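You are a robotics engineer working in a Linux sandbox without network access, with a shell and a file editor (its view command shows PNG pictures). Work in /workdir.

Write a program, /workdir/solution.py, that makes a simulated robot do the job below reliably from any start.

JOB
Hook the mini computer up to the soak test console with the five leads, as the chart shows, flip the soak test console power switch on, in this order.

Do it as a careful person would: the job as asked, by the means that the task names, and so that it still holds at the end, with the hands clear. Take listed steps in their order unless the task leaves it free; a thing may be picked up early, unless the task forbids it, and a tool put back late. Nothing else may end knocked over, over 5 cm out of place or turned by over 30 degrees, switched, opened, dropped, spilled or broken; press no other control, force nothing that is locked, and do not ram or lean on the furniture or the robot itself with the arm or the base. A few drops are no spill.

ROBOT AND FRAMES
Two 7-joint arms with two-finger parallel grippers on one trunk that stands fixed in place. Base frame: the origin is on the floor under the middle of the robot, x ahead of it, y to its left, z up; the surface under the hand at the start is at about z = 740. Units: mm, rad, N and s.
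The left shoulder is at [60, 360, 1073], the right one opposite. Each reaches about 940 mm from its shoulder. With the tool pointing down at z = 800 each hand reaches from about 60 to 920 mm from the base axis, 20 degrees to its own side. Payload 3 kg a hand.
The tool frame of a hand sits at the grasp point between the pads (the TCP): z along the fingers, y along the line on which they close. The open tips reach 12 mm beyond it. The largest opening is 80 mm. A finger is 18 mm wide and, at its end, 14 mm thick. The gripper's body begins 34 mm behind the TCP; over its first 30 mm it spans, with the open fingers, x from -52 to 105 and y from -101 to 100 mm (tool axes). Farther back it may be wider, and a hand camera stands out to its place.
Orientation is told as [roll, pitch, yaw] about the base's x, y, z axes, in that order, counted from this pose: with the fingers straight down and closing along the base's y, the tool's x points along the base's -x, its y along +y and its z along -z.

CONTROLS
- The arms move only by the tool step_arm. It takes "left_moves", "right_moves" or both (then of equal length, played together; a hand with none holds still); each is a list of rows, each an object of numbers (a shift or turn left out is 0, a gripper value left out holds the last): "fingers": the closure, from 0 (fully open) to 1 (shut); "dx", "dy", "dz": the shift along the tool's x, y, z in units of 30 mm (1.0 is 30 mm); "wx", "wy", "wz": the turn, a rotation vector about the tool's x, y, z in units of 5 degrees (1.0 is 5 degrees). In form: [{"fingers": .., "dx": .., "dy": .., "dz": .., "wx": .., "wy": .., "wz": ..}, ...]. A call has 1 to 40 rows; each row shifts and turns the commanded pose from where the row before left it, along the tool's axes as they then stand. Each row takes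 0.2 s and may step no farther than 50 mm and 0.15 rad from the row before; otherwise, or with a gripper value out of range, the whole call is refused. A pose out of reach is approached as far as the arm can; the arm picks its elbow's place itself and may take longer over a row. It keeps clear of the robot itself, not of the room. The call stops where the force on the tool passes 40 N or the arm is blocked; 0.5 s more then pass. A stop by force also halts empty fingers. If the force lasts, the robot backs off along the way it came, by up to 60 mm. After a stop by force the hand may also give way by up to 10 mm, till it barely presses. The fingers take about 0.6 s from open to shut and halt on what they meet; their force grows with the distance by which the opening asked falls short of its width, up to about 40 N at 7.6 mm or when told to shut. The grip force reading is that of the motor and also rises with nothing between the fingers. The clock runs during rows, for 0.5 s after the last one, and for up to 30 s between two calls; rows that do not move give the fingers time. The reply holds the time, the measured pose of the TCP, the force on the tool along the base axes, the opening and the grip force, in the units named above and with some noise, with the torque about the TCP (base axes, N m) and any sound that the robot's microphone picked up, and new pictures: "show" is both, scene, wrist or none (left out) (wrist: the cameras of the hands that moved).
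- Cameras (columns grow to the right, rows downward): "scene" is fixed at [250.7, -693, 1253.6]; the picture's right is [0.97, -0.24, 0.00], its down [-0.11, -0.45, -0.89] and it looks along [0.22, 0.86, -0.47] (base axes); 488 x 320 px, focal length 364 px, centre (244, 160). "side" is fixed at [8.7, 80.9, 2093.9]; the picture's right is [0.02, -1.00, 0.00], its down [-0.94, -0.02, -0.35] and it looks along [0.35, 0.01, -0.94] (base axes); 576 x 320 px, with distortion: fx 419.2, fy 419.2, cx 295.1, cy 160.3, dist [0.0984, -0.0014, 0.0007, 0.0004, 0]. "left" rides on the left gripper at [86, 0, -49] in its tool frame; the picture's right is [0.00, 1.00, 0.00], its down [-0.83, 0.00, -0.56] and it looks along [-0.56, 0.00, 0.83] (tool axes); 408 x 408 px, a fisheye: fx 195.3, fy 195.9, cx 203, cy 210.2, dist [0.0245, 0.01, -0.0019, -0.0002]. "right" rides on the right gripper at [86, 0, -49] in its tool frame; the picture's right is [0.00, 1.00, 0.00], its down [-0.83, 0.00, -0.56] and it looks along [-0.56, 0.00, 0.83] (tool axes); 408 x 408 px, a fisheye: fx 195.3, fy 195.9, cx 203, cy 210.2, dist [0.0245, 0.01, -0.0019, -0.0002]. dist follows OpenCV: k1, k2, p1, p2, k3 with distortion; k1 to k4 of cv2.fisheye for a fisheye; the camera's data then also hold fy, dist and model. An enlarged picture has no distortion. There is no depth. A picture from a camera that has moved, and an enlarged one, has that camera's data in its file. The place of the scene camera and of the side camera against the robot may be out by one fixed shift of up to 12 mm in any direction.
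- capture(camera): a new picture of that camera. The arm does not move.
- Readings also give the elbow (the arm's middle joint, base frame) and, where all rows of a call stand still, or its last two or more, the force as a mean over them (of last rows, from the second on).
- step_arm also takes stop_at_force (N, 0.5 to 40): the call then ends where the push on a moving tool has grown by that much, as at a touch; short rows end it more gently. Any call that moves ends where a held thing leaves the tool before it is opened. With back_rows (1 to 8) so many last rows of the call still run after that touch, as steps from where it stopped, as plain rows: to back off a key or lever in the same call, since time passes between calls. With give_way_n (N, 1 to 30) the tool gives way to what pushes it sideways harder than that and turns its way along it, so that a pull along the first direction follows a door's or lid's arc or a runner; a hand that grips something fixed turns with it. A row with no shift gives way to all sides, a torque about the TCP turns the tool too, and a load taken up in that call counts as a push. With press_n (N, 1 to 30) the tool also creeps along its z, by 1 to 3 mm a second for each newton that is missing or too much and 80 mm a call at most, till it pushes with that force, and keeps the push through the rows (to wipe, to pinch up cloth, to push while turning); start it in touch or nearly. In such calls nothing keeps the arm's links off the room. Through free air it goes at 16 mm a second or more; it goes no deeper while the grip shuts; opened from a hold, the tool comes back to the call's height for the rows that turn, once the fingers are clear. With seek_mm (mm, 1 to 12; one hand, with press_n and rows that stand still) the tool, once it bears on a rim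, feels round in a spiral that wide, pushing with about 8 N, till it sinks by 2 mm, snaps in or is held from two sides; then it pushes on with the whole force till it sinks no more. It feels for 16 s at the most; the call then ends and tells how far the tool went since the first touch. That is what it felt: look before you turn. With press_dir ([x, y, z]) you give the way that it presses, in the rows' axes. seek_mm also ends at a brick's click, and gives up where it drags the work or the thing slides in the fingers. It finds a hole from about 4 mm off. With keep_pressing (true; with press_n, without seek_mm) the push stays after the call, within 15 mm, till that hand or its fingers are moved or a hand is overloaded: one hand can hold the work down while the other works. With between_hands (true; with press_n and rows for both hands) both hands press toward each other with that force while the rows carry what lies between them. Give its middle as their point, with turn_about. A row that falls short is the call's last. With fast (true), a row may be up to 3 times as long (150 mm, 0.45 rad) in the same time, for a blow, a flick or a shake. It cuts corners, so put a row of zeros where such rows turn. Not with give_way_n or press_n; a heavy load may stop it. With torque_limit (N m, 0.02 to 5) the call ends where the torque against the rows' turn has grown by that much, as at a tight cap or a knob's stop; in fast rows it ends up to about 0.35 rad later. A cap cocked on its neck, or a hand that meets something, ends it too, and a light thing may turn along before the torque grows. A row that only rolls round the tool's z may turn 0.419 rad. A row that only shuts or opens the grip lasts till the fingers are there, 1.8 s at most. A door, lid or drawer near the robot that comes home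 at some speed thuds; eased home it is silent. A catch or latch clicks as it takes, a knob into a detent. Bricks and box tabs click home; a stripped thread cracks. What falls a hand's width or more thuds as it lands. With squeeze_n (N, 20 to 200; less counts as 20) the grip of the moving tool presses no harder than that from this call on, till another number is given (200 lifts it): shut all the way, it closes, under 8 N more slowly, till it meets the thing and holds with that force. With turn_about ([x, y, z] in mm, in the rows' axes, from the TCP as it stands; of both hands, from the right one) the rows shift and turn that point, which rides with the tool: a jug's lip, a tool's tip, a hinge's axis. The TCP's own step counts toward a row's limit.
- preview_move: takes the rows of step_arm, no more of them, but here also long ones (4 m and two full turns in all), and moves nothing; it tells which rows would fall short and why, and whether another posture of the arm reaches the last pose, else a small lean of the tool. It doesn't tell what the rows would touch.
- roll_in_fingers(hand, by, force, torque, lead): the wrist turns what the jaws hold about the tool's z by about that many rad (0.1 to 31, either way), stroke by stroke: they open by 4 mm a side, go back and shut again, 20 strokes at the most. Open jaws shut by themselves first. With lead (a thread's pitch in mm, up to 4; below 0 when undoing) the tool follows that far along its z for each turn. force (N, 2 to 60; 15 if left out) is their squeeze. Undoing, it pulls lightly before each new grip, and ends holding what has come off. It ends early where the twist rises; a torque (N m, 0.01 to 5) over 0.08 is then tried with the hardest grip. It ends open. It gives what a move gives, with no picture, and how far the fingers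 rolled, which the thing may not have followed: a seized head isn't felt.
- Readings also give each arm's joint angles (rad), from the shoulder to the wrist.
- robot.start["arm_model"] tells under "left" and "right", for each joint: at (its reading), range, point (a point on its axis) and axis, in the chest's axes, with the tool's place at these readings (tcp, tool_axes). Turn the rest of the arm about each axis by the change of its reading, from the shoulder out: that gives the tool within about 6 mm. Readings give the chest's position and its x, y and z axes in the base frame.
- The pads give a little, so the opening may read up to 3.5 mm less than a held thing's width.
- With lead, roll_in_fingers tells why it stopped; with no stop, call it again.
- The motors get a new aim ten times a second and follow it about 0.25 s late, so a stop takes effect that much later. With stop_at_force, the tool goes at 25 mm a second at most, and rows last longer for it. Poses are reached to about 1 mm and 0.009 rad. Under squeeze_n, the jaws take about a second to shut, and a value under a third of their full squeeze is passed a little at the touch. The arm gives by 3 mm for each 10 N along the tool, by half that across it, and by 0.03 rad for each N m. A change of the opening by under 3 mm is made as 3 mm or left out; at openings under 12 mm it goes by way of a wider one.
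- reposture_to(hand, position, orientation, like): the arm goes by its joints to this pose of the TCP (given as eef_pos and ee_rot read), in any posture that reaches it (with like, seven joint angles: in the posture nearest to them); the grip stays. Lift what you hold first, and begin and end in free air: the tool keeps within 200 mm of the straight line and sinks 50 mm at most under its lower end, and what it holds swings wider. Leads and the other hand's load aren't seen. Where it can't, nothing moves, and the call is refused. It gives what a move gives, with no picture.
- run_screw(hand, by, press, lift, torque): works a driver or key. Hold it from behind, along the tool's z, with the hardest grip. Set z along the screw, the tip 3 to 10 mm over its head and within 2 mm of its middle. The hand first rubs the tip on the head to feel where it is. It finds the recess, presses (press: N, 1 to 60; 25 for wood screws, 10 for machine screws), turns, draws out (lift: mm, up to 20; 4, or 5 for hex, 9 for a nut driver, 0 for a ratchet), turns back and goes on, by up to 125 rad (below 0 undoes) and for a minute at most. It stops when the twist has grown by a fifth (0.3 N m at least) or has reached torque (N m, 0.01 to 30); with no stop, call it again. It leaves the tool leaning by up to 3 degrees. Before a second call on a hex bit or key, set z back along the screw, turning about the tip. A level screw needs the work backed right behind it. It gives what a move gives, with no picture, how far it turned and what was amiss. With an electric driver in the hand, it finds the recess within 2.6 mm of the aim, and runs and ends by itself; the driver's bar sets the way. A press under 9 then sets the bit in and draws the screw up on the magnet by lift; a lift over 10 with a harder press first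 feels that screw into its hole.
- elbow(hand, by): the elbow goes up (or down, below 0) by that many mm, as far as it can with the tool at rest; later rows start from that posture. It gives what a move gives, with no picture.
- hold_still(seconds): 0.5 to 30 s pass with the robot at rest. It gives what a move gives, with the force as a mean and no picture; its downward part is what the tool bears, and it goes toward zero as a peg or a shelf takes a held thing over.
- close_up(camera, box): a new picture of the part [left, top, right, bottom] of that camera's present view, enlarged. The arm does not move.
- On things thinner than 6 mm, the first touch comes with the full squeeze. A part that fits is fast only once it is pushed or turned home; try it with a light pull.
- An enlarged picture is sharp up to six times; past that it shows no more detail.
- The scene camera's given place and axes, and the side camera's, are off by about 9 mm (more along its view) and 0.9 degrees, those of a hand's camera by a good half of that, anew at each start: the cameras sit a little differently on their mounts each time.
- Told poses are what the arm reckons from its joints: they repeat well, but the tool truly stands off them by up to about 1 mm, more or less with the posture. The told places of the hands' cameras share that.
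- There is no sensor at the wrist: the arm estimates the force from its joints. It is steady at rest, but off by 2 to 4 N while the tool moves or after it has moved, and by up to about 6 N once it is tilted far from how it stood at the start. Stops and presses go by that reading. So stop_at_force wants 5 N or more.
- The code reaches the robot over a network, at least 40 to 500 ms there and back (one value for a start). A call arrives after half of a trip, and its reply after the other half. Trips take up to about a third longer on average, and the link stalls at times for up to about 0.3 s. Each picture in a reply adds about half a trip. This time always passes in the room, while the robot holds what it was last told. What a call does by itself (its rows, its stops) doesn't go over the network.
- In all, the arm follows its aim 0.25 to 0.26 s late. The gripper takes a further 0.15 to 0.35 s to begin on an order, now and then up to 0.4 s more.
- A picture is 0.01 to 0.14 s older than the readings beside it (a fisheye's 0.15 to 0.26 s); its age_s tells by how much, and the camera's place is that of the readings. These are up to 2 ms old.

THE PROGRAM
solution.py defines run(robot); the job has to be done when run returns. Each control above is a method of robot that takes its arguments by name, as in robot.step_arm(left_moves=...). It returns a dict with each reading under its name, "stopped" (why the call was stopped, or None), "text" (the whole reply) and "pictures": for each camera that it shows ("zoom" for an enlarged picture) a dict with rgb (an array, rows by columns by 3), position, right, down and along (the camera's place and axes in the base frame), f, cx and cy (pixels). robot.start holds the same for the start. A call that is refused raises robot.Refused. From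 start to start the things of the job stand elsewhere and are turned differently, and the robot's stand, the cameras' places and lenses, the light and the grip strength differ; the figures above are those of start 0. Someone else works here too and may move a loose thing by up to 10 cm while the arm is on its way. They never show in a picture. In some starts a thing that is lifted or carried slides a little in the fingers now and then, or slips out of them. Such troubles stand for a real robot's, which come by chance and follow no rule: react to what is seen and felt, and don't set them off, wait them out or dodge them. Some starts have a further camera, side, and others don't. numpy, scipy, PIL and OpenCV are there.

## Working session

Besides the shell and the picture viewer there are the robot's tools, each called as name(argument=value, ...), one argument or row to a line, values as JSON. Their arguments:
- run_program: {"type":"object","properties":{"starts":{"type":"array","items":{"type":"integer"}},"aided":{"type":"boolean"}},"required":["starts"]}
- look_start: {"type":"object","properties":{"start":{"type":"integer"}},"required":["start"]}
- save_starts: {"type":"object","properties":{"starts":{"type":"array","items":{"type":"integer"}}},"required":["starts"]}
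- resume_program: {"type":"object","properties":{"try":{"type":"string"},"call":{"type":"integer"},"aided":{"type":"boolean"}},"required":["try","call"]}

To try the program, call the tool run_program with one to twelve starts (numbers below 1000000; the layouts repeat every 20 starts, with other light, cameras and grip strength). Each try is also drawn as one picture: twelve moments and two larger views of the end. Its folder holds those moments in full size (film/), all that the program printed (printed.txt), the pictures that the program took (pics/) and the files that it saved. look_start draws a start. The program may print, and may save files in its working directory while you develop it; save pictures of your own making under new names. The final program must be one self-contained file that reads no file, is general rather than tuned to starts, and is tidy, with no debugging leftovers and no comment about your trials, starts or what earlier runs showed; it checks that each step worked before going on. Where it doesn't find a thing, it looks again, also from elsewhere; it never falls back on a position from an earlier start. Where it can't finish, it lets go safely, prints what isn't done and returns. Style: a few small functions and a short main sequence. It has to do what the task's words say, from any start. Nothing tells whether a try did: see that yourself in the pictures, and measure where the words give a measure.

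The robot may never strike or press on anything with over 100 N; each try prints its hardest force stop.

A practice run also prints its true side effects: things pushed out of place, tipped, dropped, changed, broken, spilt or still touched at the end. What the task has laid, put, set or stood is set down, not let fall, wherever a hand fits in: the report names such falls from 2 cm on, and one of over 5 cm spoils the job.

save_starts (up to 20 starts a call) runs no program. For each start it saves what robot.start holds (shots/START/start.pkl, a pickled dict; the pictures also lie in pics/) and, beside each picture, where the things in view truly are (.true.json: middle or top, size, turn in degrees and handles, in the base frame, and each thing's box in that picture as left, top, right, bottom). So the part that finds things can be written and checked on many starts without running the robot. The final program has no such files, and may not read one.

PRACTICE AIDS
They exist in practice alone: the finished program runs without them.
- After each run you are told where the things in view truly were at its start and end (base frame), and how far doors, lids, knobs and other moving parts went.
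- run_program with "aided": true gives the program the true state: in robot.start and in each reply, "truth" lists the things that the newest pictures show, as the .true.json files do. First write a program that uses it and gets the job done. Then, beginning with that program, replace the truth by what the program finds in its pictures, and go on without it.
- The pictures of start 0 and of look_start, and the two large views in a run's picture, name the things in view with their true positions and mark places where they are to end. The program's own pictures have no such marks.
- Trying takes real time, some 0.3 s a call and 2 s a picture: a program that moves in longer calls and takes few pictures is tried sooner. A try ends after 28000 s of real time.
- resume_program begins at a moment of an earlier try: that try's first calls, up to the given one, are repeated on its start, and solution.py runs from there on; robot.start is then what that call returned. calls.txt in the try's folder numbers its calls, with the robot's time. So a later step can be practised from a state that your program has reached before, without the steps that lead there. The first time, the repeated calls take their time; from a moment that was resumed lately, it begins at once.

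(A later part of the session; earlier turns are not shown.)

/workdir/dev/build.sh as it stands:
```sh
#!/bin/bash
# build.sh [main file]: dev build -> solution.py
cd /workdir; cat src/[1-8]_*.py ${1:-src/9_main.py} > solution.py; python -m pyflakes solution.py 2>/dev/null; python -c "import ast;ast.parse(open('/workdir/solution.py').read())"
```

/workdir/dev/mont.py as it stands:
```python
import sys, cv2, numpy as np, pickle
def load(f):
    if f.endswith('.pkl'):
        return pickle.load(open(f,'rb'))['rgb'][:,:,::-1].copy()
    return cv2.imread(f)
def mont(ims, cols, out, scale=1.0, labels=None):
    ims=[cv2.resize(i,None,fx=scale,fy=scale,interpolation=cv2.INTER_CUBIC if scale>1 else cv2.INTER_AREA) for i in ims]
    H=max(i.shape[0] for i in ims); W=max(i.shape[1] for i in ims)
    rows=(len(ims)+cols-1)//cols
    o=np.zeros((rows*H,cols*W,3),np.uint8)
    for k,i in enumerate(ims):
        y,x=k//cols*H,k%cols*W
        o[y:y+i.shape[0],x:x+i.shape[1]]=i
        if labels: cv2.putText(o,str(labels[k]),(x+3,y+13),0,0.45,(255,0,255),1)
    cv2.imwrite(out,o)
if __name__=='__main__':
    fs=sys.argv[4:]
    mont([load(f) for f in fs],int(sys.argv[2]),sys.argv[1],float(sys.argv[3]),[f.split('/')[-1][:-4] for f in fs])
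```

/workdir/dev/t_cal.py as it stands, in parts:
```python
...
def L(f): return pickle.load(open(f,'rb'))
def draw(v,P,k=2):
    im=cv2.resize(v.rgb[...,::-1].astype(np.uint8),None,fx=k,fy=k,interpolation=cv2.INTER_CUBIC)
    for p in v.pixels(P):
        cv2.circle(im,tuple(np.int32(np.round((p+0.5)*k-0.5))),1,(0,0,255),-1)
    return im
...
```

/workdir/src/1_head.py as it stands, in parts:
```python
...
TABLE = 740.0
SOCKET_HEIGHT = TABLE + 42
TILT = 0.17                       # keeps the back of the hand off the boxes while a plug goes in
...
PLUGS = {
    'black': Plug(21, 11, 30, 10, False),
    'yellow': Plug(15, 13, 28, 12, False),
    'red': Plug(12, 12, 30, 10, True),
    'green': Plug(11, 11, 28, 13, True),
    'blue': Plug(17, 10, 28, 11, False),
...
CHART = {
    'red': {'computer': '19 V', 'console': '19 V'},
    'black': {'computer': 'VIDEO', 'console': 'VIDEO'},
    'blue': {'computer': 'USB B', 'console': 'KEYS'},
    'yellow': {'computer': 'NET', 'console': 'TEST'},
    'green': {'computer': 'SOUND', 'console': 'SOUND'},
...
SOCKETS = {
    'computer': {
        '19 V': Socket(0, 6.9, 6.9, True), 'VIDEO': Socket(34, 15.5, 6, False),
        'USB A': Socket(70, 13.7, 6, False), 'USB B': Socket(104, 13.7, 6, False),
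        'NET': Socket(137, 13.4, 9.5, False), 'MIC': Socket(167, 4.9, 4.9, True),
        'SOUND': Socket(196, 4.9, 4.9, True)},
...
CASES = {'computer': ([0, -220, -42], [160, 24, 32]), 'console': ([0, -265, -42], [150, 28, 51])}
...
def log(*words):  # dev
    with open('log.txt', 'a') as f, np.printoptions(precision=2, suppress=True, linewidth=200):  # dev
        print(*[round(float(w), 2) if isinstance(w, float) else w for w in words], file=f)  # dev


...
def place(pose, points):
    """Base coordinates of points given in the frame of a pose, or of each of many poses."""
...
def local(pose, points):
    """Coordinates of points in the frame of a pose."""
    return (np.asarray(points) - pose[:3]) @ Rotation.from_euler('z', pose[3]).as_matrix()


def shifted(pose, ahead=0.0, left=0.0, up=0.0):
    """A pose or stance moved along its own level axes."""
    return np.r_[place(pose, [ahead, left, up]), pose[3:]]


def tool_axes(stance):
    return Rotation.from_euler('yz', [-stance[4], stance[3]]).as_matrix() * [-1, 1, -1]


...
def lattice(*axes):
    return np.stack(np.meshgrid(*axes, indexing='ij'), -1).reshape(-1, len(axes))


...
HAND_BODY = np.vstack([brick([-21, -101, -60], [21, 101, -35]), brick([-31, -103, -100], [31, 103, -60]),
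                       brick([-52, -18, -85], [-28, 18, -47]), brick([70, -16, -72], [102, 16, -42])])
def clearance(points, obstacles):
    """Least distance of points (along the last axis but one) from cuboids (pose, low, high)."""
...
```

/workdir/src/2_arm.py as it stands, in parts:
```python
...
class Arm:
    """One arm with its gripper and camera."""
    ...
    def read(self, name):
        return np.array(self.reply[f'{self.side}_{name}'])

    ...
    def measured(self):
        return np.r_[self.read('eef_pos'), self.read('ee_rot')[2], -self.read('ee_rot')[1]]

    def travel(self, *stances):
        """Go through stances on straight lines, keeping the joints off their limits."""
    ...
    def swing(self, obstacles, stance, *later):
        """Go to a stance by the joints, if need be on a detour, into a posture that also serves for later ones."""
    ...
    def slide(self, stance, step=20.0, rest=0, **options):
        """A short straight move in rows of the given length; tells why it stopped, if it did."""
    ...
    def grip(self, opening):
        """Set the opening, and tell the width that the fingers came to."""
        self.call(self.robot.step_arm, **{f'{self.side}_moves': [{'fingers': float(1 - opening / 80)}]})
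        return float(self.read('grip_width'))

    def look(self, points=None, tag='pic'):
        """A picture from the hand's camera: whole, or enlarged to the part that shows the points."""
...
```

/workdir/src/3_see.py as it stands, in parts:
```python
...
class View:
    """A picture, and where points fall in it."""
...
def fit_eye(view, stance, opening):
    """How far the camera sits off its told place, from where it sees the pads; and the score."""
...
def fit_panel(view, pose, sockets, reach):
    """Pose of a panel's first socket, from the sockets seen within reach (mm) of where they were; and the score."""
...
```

```bash
cd /workdir
cat > dev/m_common.py <<'E'
ARMS, POSES = {}, {}
PARK = lambda arm: np.array([400, 560 * arm.sign, 1080, 0.4 * arm.sign, 0])


def obstacles():
    return [(POSES[n], *map(np.array, CASES[n])) for n in POSES] + [(np.zeros(4), np.full(3, -2000), np.array([2000, 2000, TABLE + 25])), (POSES['console'], np.array([200, -600, 0]), np.array([500, 700, 330]))]


def setup(robot):
    ARMS.update(computer=Arm(robot, 'left'), console=Arm(robot, 'right'))
    for name, spot in (('computer', spot_computer), ('console', spot_console)):
        POSES[name], score = spot(View(ARMS[name].lens, ARMS[name].eye))
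    for name, arm in ARMS.items():
        arm.swing(obstacles(), np.r_[place(POSES[name], [-10, 170 if arm.sign > 0 else -400, 50]), 0, -0.35])
        w = arm.grip(36)
        v = arm.look(arm.stance[:3] + lattice([-9, 9], [-36, 36], [-6, 12]) @ tool_axes(arm.stance).T, 'pads')
        arm.eye[:3], sc = fit_eye(v, arm.measured(), w)
        arm.grip(80)
        arm.swing(obstacles(), PARK(arm))
    for name, arm in list(ARMS.items())[::-1]:
        arm.swing(obstacles(), np.r_[place(POSES[name], [-60, -95, 130]), 0, 0.05])
        v = arm.look(place(POSES[name], lattice([0], [50, -245], [-20, 20])), 'panel')
        POSES[name], sc = fit_panel(v, POSES[name], list(SOCKETS[name].values()), 45)
        log('PANEL', name, POSES[name], sc)
        arm.swing(obstacles(), PARK(arm))
    pickle.dump((POSES, {n: a.eye for n, a in ARMS.items()}), open('state.dat', 'wb'))


def true_plug(view, colour, name, near=None):
    ts = [t for t in view.truth if t['name'].startswith(colour) and 'plug' in t['name'] and t['centre'][2] < 770]
    t = sorted(ts, key=lambda t: -ARMS[name].sign * t['centre'][1] if near is None else np.linalg.norm(t['centre'][:2] - near[:2]))[0]
    h = (np.radians(t['yaw']) + 1.5 * np.pi) % (2 * np.pi) - np.pi
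    return shifted(np.r_[t['centre'], h], t['size'][2] / 2 - PLUGS[colour].tip)


def survey(name):
    arm, pose = ARMS[name], POSES[name]
    for other in ARMS.values():
        if other is not arm and np.linalg.norm(other.stance - PARK(other)) > 5:
            other.swing(obstacles(), PARK(other))
    arm.swing(obstacles(), np.r_[place(pose, [-70, -100, 240]), 0, -0.25])
    return arm.look(place(pose, lattice([-290, 20], [130, -330], [-40])), 'survey')


def hover_of(arm, g):
    r = g[:2] - arm.model['point'][0][:2]
    n = np.linalg.norm(r)
    hov = shifted(g, up=58)
    hov[:2] += r / n * np.clip(350 - n, 0, 90)
    return hov


def plug_in(colour, name):
    arm, pose, plug = ARMS[name], POSES[name], PLUGS[colour]
    log('PLUG', colour, name)
    p = true_plug(survey(name), colour, name)
    grasp = lambda p: np.r_[place(p, [-19.5, 0, 0])[:2], TABLE + 14.8, p[3], TILT]
    g = grasp(p)
    log('  clearance', clearance(g[:3] + HAND_BODY @ tool_axes(g).T, obstacles()[:2]))
    drop = 14.8 - plug.height / 2
    home = np.r_[place(pose, [-19.5, -SOCKETS[name][CHART[colour][name]].along, 0])[:2], SOCKET_HEIGHT + drop, pose[3], TILT]
    ready = shifted(home, -plug.tip - 16)
    arm.grip(plug.width + 12)
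    arm.swing(obstacles(), hover_of(arm, g), shifted(g, up=18), g, shifted(g, up=18), hover_of(arm, g), shifted(ready, -5, up=25), ready, home, shifted(home, up=30))
    p = true_plug(arm.look(place(p, lattice([-70, 25], [-45, 45], [0])), 'hover_' + colour), colour, name, p)
    g = grasp(p)
    arm.travel(shifted(g, up=18))
    arm.slide(g, step=3, stop_at_force=8)
    w = arm.grip(0)
    log('  width', w)
    arm.travel(shifted(g, up=18), hover_of(arm, g), shifted(ready, -5, up=25), ready)
    arm.look(arm.stance[:3] + lattice([-30, 20], [-18, 18], [0, 12]) @ tool_axes(arm.stance).T, 'held_' + colour)
    arm.slide(shifted(home, -plug.tip - 2), step=5)
    arm.sounds = []
    for i in range(14):
        arm.slide(shifted(arm.stance, 1.5), step=1.5, rest=2)
        if arm.sounds or abs(arm.read('contact_force')[0]) > 30:
            break
    log('  result', arm.sounds, local(home, arm.read('eef_pos')))
    arm.look(arm.stance[:3] + lattice([-30, 20], [-18, 18], [0, 12]) @ tool_axes(arm.stance).T, 'in_' + colour)
    arm.slide(shifted(arm.stance, 0.15 * arm.read('contact_force')[0]))
    arm.grip(w + 5)
    arm.travel(shifted(arm.stance, up=30), shifted(arm.stance, -10, up=60))


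def run(robot):
    try:
        main(robot)
    except Exception as t:
        import traceback
        log(traceback.format_exc())
        print(repr(t))
E
cat > /tmp/m.py <<'E'


def main(robot):
    setup(robot)
    for colour in ('red', 'green', 'blue'):
        for name in ARMS:
            plug_in(colour, name)
    survey('computer')
    ARMS['computer'].look(None, 'whole')
    ARMS['computer'].swing(obstacles(), PARK(ARMS['computer']))
E
cat dev/m_common.py /tmp/m.py > dev/m_x.py; dev/build.sh dev/m_x.py
```

```text
(no output)
```

run_program(
  starts=[8],
  aided=true,
)

```text
start 8: the program ran to its end; ended at 91 s after 71 calls; force stops 0; side effects: none; picture: runs/014_start8/film.png
truly, at the start (base frame, mm): red power lead middle [354.0, 169.0, 743.0]; red power plug middle [351.0, 406.0, 746.0], turned 3.0 degrees; red power plug middle [374.0, -67.0, 746.0], turned -171.0 degrees; black video lead middle [446.0, 128.0, 742.0]; black video plug middle [447.0, 366.0, 745.0], turned 0.0 degrees; black video plug middle [446.0, -111.0, 745.0], turned 180.0 degrees; blue usb lead middle [269.0, 163.0, 742.0]; blue usb plug middle [263.0, 400.0, 745.0], turned 1.0 degrees; blue usb plug middle [274.0, -74.0, 745.0], turned -179.0 degrees; yellow network lead middle [372.0, 31.0, 742.0]; yellow network plug middle [409.0, 264.0, 746.0], turned -9.0 degrees; yellow network plug middle [333.0, -203.0, 746.0], turned 168.0 degrees; green sound lead middle [319.0, 137.0, 742.0]; green sound plug middle [321.0, 376.0, 745.0], turned -1.0 degrees; green sound plug middle [317.0, -102.0, 745.0], turned 179.0 degrees; soak test console power switch middle [521.0, -113.0, 839.0], turned to -0.0 degrees (shut 0.0, open 26.0)
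truly, at the end (base frame, mm): red power lead middle [371.0, 191.0, 751.0]; red power plug middle [463.0, 370.0, 782.0], turned -90.0 degrees; red power plug middle [383.0, -43.0, 746.0], turned -171.0 degrees; black video lead middle [446.0, 128.0, 742.0]; black video plug middle [447.0, 366.0, 745.0], turned 0.0 degrees; black video plug middle [446.0, -111.0, 745.0], turned 180.0 degrees; blue usb lead middle [269.0, 163.0, 742.0]; blue usb plug middle [263.0, 400.0, 745.0], turned 1.0 degrees; blue usb plug middle [274.0, -74.0, 745.0], turned -179.0 degrees; yellow network lead middle [375.0, 31.0, 742.0]; yellow network plug middle [409.0, 266.0, 746.0], turned -6.0 degrees; yellow network plug middle [333.0, -203.0, 746.0], turned 168.0 degrees; green sound lead middle [319.0, 137.0, 742.0]; green sound plug middle [321.0, 376.0, 745.0], turned -1.0 degrees; green sound plug middle [317.0, -102.0, 745.0], turned 179.0 degrees; soak test console power switch middle [521.0, -113.0, 839.0], turned to -0.0 degrees (shut 0.0, open 26.0)
truly, parts that move: soak test console power switch turns from 0 (shut) to 26 (open) degrees: -0 at the start, -0 to -0 on the way, -0 at the end
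Trouble('the right arm refused a move: it found no way there; nothing moved')
```

```bash
cd /workdir; ls; cat src/1_head.py
```

```text
dev
pics
runs
shots
solution.py
src
start0
v
"""Hook the mini computer up to the soak test console with five leads and switch the console on.

The left hand serves the computer and the right hand the console. Lengths are in mm, in the base frame.
A stance of a hand is (x, y, z, heading, tilt): the hand's camera looks along the heading, and a
positive tilt leans the hand back toward that camera. A pose of a thing is (x, y, z, heading).
"""
import pickle  # dev
from collections import namedtuple

import cv2
import numpy as np
from scipy.spatial.transform import Rotation

TABLE = 740.0
SOCKET_HEIGHT = TABLE + 42
TILT = 0.17                       # keeps the back of the hand off the boxes while a plug goes in
CAMERA = np.array([86.0, 0, -49])  # in the tool frame

Plug = namedtuple('Plug', 'width height body tip round')
Socket = namedtuple('Socket', 'along width height round')

PLUGS = {
    'black': Plug(21, 11, 30, 10, False),
    'yellow': Plug(15, 13, 28, 12, False),
    'red': Plug(12, 12, 30, 10, True),
    'green': Plug(11, 11, 28, 13, True),
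    'blue': Plug(17, 10, 28, 11, False),
}
# The chart: each lead's socket on the computer and on the console.
CHART = {
    'red': {'computer': '19 V', 'console': '19 V'},
    'black': {'computer': 'VIDEO', 'console': 'VIDEO'},
    'blue': {'computer': 'USB B', 'console': 'KEYS'},
    'yellow': {'computer': 'NET', 'console': 'TEST'},
    'green': {'computer': 'SOUND', 'console': 'SOUND'},
}
# Sockets by their distance to the right of the first one.
SOCKETS = {
    'computer': {
        '19 V': Socket(0, 6.9, 6.9, True), 'VIDEO': Socket(34, 15.5, 6, False),
        'USB A': Socket(70, 13.7, 6, False), 'USB B': Socket(104, 13.7, 6, False),
        'NET': Socket(137, 13.4, 9.5, False), 'MIC': Socket(167, 4.9, 4.9, True),
        'SOUND': Socket(196, 4.9, 4.9, True)},
    'console': {
        'VIDEO': Socket(0, 15.5, 6, False), '19 V': Socket(36, 6.9, 6.9, True),
        'OFFICE': Socket(70, 13.4, 9.5, False), 'TEST': Socket(104, 13.4, 9.5, False),
        'KEYS': Socket(139, 13.7, 6, False), 'SOUND': Socket(173, 4.9, 4.9, True)},
}
# Lowest and highest corner of each case, from its first socket: inward, to the left, up.
CASES = {'computer': ([0, -220, -42], [160, 24, 32]), 'console': ([0, -265, -42], [150, 28, 51])}
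SWITCH = np.array([28.0, -207, 61])  # top of the rocker, from the console's first socket


class Trouble(Exception):
    """A step did not work."""


def log(*words):  # dev
    with open('log.txt', 'a') as f, np.printoptions(precision=2, suppress=True, linewidth=200):  # dev
        print(*[round(float(w), 2) if isinstance(w, float) else w for w in words], file=f)  # dev


# ---------------------------------------------------------------- geometry

def place(pose, points):
    """Base coordinates of points given in the frame of a pose, or of each of many poses."""
    pose = np.asarray(pose, float)[..., None, :]
    x, y, z = np.atleast_2d(points).T
    cos, sin = np.cos(pose[..., 3]), np.sin(pose[..., 3])
    out = pose[..., :3] + np.stack([cos * x - sin * y, sin * x + cos * y, z + 0 * cos], -1)
    return out if np.ndim(points) > 1 else out[..., 0, :]


def local(pose, points):
    """Coordinates of points in the frame of a pose."""
    return (np.asarray(points) - pose[:3]) @ Rotation.from_euler('z', pose[3]).as_matrix()


def shifted(pose, ahead=0.0, left=0.0, up=0.0):
    """A pose or stance moved along its own level axes."""
    return np.r_[place(pose, [ahead, left, up]), pose[3:]]


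def tool_axes(stance):
    return Rotation.from_euler('yz', [-stance[4], stance[3]]).as_matrix() * [-1, 1, -1]


def route(stances, step=80.0, turn=0.5):
    """The stances after the first, with more between them so that no step is long."""
    out = []
    for a, b in zip(stances, stances[1:]):
        count = max(np.linalg.norm((b - a)[:3]) / step, np.linalg.norm((b - a)[3:]) / turn, 1)
        out += list(np.linspace(a, b, int(np.ceil(count)) + 1)[1:])
    return out


def lattice(*axes):
    return np.stack(np.meshgrid(*axes, indexing='ij'), -1).reshape(-1, len(axes))


def brick(low, high):
    """Points some 10 mm apart on the faces of a cuboid."""
    points = lattice(*[np.linspace(a, b, int((b - a) / 10) + 2) for a, b in zip(low, high)])
    return points[((points == low) | (points == high)).any(1)]


HAND_BODY = np.vstack([brick([-21, -101, -60], [21, 101, -35]), brick([-31, -103, -100], [31, 103, -60]),
                       brick([-52, -18, -85], [-28, 18, -47]), brick([70, -16, -72], [102, 16, -42])])


def clearance(points, obstacles):
    """Least distance of points (along the last axis but one) from cuboids (pose, low, high)."""
    least = np.inf
    for pose, low, high in obstacles:
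        inside = local(pose, points)
        beyond = np.maximum(low - inside, inside - high)
        distance = np.linalg.norm(np.maximum(beyond, 0), axis=-1) + np.minimum(beyond.max(-1), 0)
        least = np.minimum(least, distance.min(-1))
    return least
```

```bash
cd /workdir; cat src/2_arm.py; cat dev/m_common.py; cat dev/build.sh
```

```text
# ---------------------------------------------------------------- moving an arm

class Arm:
    """One arm with its gripper and camera."""

    def __init__(self, robot, side):
        self.robot, self.side, self.reply = robot, side, robot.start
        self.sign = 1 if side == 'left' else -1
        self.model = {k: np.array(v) for k, v in robot.start['arm_model'][side].items()}
        self.chest = np.array(robot.start['chest position'])
        self.lens = robot.start['pictures'][side]
        self.eye = np.zeros(6)  # how the camera truly sits off its told place: shift and turn, in its own axes
        self.stance = self.measured()
        self.sounds = []

    def read(self, name):
        return np.array(self.reply[f'{self.side}_{name}'])

    def call(self, control, **arguments):
        try:
            self.reply = control(**arguments)
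        except self.robot.Refused as refusal:
            raise Trouble(f'the {self.side} arm refused a move: {refusal}') from refusal
        self.sounds += [line for line in self.reply['text'].splitlines() if line.startswith('heard')]
        log('   ', self.side[0], ('repo' if 'like' in arguments else 'hold' if 'seconds' in arguments else 'step'), self.reply['time'], self.read('eef_pos'), self.read('ee_rot'), 'F', self.read('contact_force'), 'w', self.read('grip_width'), 'q', self.read('joint angles'), (self.reply['stopped'] or '')[:110], [l for l in self.reply['text'].splitlines() if l.startswith('heard')] or '')  # dev
        return self.reply['stopped']

    def forward(self, joints):
        """For each row of joint angles: the tool's place and axes, and the joints' points and axes."""
        turn, shift, points, axes = np.tile(np.eye(3), (len(joints), 1, 1)), self.chest, [], []
        for axis, point, angle in zip(self.model['axis'], self.model['point'], (joints - self.model['at']).T):
            points.append(turn @ point + shift)
            axes.append(turn @ axis)
            turn = turn @ Rotation.from_rotvec(angle[:, None] * axis).as_matrix()
            shift = points[-1] - turn @ point
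        tool = turn @ self.model['tool_axes'].T
        return turn @ self.model['tcp'] + shift, tool, np.stack(points, 1), np.stack(axes, 1)

    def solve(self, joints, stance, rounds=12):
        """Postures near the given ones that reach a stance, and their slack (rad; below 0: not reached)."""
        low, high = self.model['range'].T
        for left in range(rounds, 0, -1):
            tcp, tool, points, axes = self.forward(joints)
            twist = Rotation.from_matrix(tool_axes(stance) @ tool.transpose(0, 2, 1)).as_rotvec()
            error = np.c_[(stance[:3] - tcp) / 300, twist]
            columns = np.concatenate([np.cross(axes, tcp[:, None] - points) / 300, axes], 2)
            jacobian = columns.transpose(0, 2, 1)
            away = 0.5 * (left > 4) * (np.exp(4 * (low - joints)) - np.exp(4 * (joints - high)))
            rest = error[..., None] - jacobian @ away[..., None]
            change = away + (columns @ np.linalg.solve(jacobian @ columns + 1e-3 * np.eye(6), rest))[..., 0]
            joints = np.clip(joints + change / np.maximum(1, 2.5 * abs(change).max(1, keepdims=True)), low, high)
        return joints, np.where(abs(error).max(1) < 3e-3, self.slack(joints), -1)

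    def slack(self, joints):
        """How far postures keep from the joints' limits, the elbow from the table and the arm from itself."""
        tcp, tool, points, axes = self.forward(joints)
        low, high = self.model['range'].T
        shoulder = points[:, :1] + np.linspace(-60, 60, 3)[:, None] * axes[:, 1:2]
        forearm = points[:, 5:6] - 85 * axes[:, 5:6] + self.sign * np.linspace(0, 120, 4)[:, None] * axes[:, 4:5]
        fold = np.linalg.norm(shoulder[:, :, None] - forearm[:, None], axis=-1).min((1, 2))
        flange = np.linalg.norm((tcp - 150 * tool[:, :, 2] - points[:, 0])[:, :2], axis=1)
        return np.min([*(joints - low).T, *(high - joints).T, (points[:, 3, 2] - TABLE - 250) / 300,
                       (fold - 130) / 150, (flange - 185) / 100], axis=0)

    def follow(self, joints, stances):
        """The postures along some stances from each given one, and the least slack on the way."""
        path, least = [joints], np.inf
        for stance in stances:
            joints, slack = self.solve(joints, stance)
            least = np.minimum(least, np.where(abs(joints - path[-1]).max(1) < 1.0, slack, -1))
            path.append(joints)
        return np.stack(path[1:], 1), least

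    def reposture(self, position, axes, joints):
        stopped = self.call(self.robot.reposture_to, hand=self.side, position=position.tolist(), like=joints.tolist(),
                            orientation=Rotation.from_matrix(axes * [-1, 1, -1]).as_euler('xyz').tolist())
        if stopped:
            self.stance = self.measured()
            raise Trouble(f'the {self.side} arm was stopped: {stopped}')

    def measured(self):
        return np.r_[self.read('eef_pos'), self.read('ee_rot')[2], -self.read('ee_rot')[1]]

    def travel(self, *stances):
        """Go through stances on straight lines, keeping the joints off their limits."""
        for stance in route([self.stance, *stances]):
            path, slack = self.follow(self.read('joint angles')[None], [stance])
            if slack[0] < -0.1:
                raise Trouble(f'the {self.side} arm cannot go this way from its posture')
            self.reposture(stance[:3], tool_axes(stance), path[0, 0])
            self.stance = stance

    def postures(self, stance, *later):
        """Postures for a stance that also serve for later ones: roomy and near ones first, with their slack."""
        now = self.read('joint angles')
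        seeds = np.random.default_rng(0).uniform(*self.model['range'].T, (90, 7))
        seeds[:20] = now + 0.2 * (seeds[:20] - now)
        joints, slack = self.solve(seeds, stance, 40)
        if later:
            slack = np.minimum(slack, self.follow(joints, route([stance, *later]))[1])
        order = np.argsort(0.03 * np.linalg.norm(joints - now, axis=1) - np.minimum(slack, 0.3))
        order = order[slack[order] > 0.02]
        return joints[order], slack[order]

    def room(self, joints, obstacles):
        """For each posture, how far the hand and the wrist keep from the obstacles."""
        tcp, tool, points, _ = self.forward(joints)
        hand = tcp[:, None] + np.vstack([HAND_BODY[::3], [[0, 54, 12], [0, -54, 12]]]) @ tool.transpose(0, 2, 1)
        return np.minimum(clearance(hand, obstacles), clearance(points[:, 3:], obstacles) - 100)

    def swing(self, obstacles, stance, *later):
        """Go to a stance by the joints, if need be on a detour, into a posture that also serves for later ones."""
        now, chance = self.read('joint angles'), np.random.default_rng(0)
        goals = self.postures(stance, *later)[0][:8]
        for attempt in range(200 * bool(len(goals))):
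            goal = goals[attempt % len(goals)]
            via = (now + goal) / 2 + (attempt >= len(goals)) * chance.normal(0, 0.2 + attempt / 400, 7)
            count = int(max(abs(via - now).max(), abs(goal - via).max()) / 0.7) + 1
            path = np.vstack([np.linspace(now, via, 6 * count, endpoint=False), np.linspace(via, goal, 6 * count + 1)])
            room, slack = self.room(path, obstacles), self.slack(path)
            ramp = np.arange(len(path)) - 3.0
            needed = np.minimum(np.minimum(room[0] + ramp, room[-1] + ramp[::-1]), 25)
            if (room > needed).all() and slack.min() > min(slack[0] - 0.01, 0):
                log('  swing', stance, 'attempt', attempt, 'dist', np.linalg.norm(goal - now), 'slack', slack[-1])  # dev
                between = path[6:-1:6] if count > 1 or attempt >= len(goals) else path[:0]
                for joints in between:
                    tcp, tool = self.forward(joints[None])[:2]
                    self.reposture(tcp[0], tool[0], joints)
                self.reposture(stance[:3], tool_axes(stance), goal)
                self.stance = stance.copy()
                return
        raise Trouble(f'the {self.side} arm finds no clear way')

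    def slide(self, stance, step=20.0, rest=0, **options):
        """A short straight move in rows of the given length; tells why it stopped, if it did."""
        steps = [self.stance] + route([self.stance, stance], step, 0.1)
        rows = []
        for a, b in zip(steps, steps[1:]):
            shift = (b - a)[:3] @ tool_axes(a) / 30
            turn = Rotation.from_matrix(tool_axes(a).T @ tool_axes(b)).as_rotvec(degrees=True) / 5
            rows.append(dict(zip(('dx', 'dy', 'dz', 'wx', 'wy', 'wz'), np.r_[shift, turn].tolist())))
        stopped = self.call(self.robot.step_arm, **{f'{self.side}_moves': rows + [{}] * rest}, **options)
        way = stance - self.stance
        done = (self.read('eef_pos') - self.stance[:3]) @ way[:3] / max(way[:3] @ way[:3], 1e-6) if stopped else 1
        self.stance = self.stance + done * way
        return stopped

    def grip(self, opening):
        """Set the opening, and tell the width that the fingers came to."""
        self.call(self.robot.step_arm, **{f'{self.side}_moves': [{'fingers': float(1 - opening / 80)}]})
        return float(self.read('grip_width'))

    def look(self, points=None, tag='pic'):
        """A picture from the hand's camera: whole, or enlarged to the part that shows the points."""
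        self.call(self.robot.hold_still, seconds=0.5)
        if points is None:
            reply = self.robot.capture(camera=self.side)
            return keep(View(reply['pictures'][self.side], self.eye), self, reply, tag)  # dev
            return View(reply['pictures'][self.side], self.eye)
        turn = tool_axes(self.stance) @ Rotation.from_euler('y', -0.594).as_matrix()
        whole = dict(self.lens, position=self.stance[:3] + tool_axes(self.stance) @ CAMERA,
                     right=turn[:, 1], down=-turn[:, 0], along=turn[:, 2])
        pixels = View(whole, self.eye).pixels(points)
        last = len(self.lens['rgb'])
        half = np.clip(np.ptp(pixels, axis=0).max() / 2, last / 12, last / 3)
        middle = np.clip((pixels.min(0) + pixels.max(0)) / 2, half, last - half)
        reply = self.robot.close_up(camera=self.side, box=[int(v) for v in np.r_[middle - half, middle + half]])
        return keep(View(reply['pictures']['zoom'], self.eye), self, reply, tag)  # dev
        return View(reply['pictures']['zoom'], self.eye)


def keep(view, arm, reply, tag, count=[0]):  # dev
    count[0] += 1  # dev
    view.truth = reply.get('truth')  # dev
    pickle.dump(dict(view.picture, eye=arm.eye, stance=arm.stance, truth=view.truth, width=arm.read('grip_width'), pos=arm.read('eef_pos'), rot=arm.read('ee_rot')), open(f'{count[0]:03d}_{arm.side}_{tag}.pkl', 'wb'))  # dev
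    log('  pic', count[0], tag)  # dev
    return view  # dev
ARMS, POSES = {}, {}
PARK = lambda arm: np.array([400, 560 * arm.sign, 1080, 0.4 * arm.sign, 0])


def obstacles():
    return [(POSES[n], *map(np.array, CASES[n])) for n in POSES] + [(np.zeros(4), np.full(3, -2000), np.array([2000, 2000, TABLE + 25])), (POSES['console'], np.array([200, -600, 0]), np.array([500, 700, 330]))]


def setup(robot):
    ARMS.update(computer=Arm(robot, 'left'), console=Arm(robot, 'right'))
    for name, spot in (('computer', spot_computer), ('console', spot_console)):
        POSES[name], score = spot(View(ARMS[name].lens, ARMS[name].eye))
    for name, arm in ARMS.items():
        arm.swing(obstacles(), np.r_[place(POSES[name], [-10, 170 if arm.sign > 0 else -400, 50]), 0, -0.35])
        w = arm.grip(36)
        v = arm.look(arm.stance[:3] + lattice([-9, 9], [-36, 36], [-6, 12]) @ tool_axes(arm.stance).T, 'pads')
        arm.eye[:3], sc = fit_eye(v, arm.measured(), w)
        arm.grip(80)
        arm.swing(obstacles(), PARK(arm))
    for name, arm in list(ARMS.items())[::-1]:
        arm.swing(obstacles(), np.r_[place(POSES[name], [-60, -95, 130]), 0, 0.05])
        v = arm.look(place(POSES[name], lattice([0], [50, -245], [-20, 20])), 'panel')
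        POSES[name], sc = fit_panel(v, POSES[name], list(SOCKETS[name].values()), 45)
        log('PANEL', name, POSES[name], sc)
        arm.swing(obstacles(), PARK(arm))
    pickle.dump((POSES, {n: a.eye for n, a in ARMS.items()}), open('state.dat', 'wb'))


def true_plug(view, colour, name, near=None):
    ts = [t for t in view.truth if t['name'].startswith(colour) and 'plug' in t['name'] and t['centre'][2] < 770]
    t = sorted(ts, key=lambda t: -ARMS[name].sign * t['centre'][1] if near is None else np.linalg.norm(t['centre'][:2] - near[:2]))[0]
    h = (np.radians(t['yaw']) + 1.5 * np.pi) % (2 * np.pi) - np.pi
    return shifted(np.r_[t['centre'], h], t['size'][2] / 2 - PLUGS[colour].tip)


def survey(name):
    arm, pose = ARMS[name], POSES[name]
    for other in ARMS.values():
        if other is not arm and np.linalg.norm(other.stance - PARK(other)) > 5:
            other.swing(obstacles(), PARK(other))
    arm.swing(obstacles(), np.r_[place(pose, [-70, -100, 240]), 0, -0.25])
    return arm.look(place(pose, lattice([-290, 20], [130, -330], [-40])), 'survey')


def hover_of(arm, g):
    r = g[:2] - arm.model['point'][0][:2]
    n = np.linalg.norm(r)
    hov = shifted(g, up=58)
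    hov[:2] += r / n * np.clip(350 - n, 0, 90)
    return hov


def plug_in(colour, name):
    arm, pose, plug = ARMS[name], POSES[name], PLUGS[colour]
    log('PLUG', colour, name)
    p = true_plug(survey(name), colour, name)
    grasp = lambda p: np.r_[place(p, [-19.5, 0, 0])[:2], TABLE + 14.8, p[3], TILT]
    g = grasp(p)
    log('  clearance', clearance(g[:3] + HAND_BODY @ tool_axes(g).T, obstacles()[:2]))
    drop = 14.8 - plug.height / 2
    home = np.r_[place(pose, [-19.5, -SOCKETS[name][CHART[colour][name]].along, 0])[:2], SOCKET_HEIGHT + drop, pose[3], TILT]
    ready = shifted(home, -plug.tip - 16)
    arm.grip(plug.width + 12)
    arm.swing(obstacles(), hover_of(arm, g), shifted(g, up=18), g, shifted(g, up=18), hover_of(arm, g), shifted(ready, -5, up=25), ready, home, shifted(home, up=30))
    p = true_plug(arm.look(place(p, lattice([-70, 25], [-45, 45], [0])), 'hover_' + colour), colour, name, p)
    g = grasp(p)
    arm.travel(shifted(g, up=18))
    arm.slide(g, step=3, stop_at_force=8)
    w = arm.grip(0)
    log('  width', w)
    arm.travel(shifted(g, up=18), hover_of(arm, g), shifted(ready, -5, up=25), ready)
    arm.look(arm.stance[:3] + lattice([-30, 20], [-18, 18], [0, 12]) @ tool_axes(arm.stance).T, 'held_' + colour)
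    arm.slide(shifted(home, -plug.tip - 2), step=5)
    arm.sounds = []
    for i in range(14):
        arm.slide(shifted(arm.stance, 1.5), step=1.5, rest=2)
        if arm.sounds or abs(arm.read('contact_force')[0]) > 30:
            break
    log('  result', arm.sounds, local(home, arm.read('eef_pos')))
    arm.look(arm.stance[:3] + lattice([-30, 20], [-18, 18], [0, 12]) @ tool_axes(arm.stance).T, 'in_' + colour)
    arm.slide(shifted(arm.stance, 0.15 * arm.read('contact_force')[0]))
    arm.grip(w + 5)
    arm.travel(shifted(arm.stance, up=30), shifted(arm.stance, -10, up=60))


def run(robot):
    try:
        main(robot)
    except Exception as t:
        import traceback
        log(traceback.format_exc())
        print(repr(t))
#!/bin/bash
# build.sh [main file]: dev build -> solution.py
cd /workdir; cat src/[1-8]_*.py ${1:-src/9_main.py} > solution.py; python -m pyflakes solution.py 2>/dev/null; python -c "import ast;ast.parse(open('/workdir/solution.py').read())"
```

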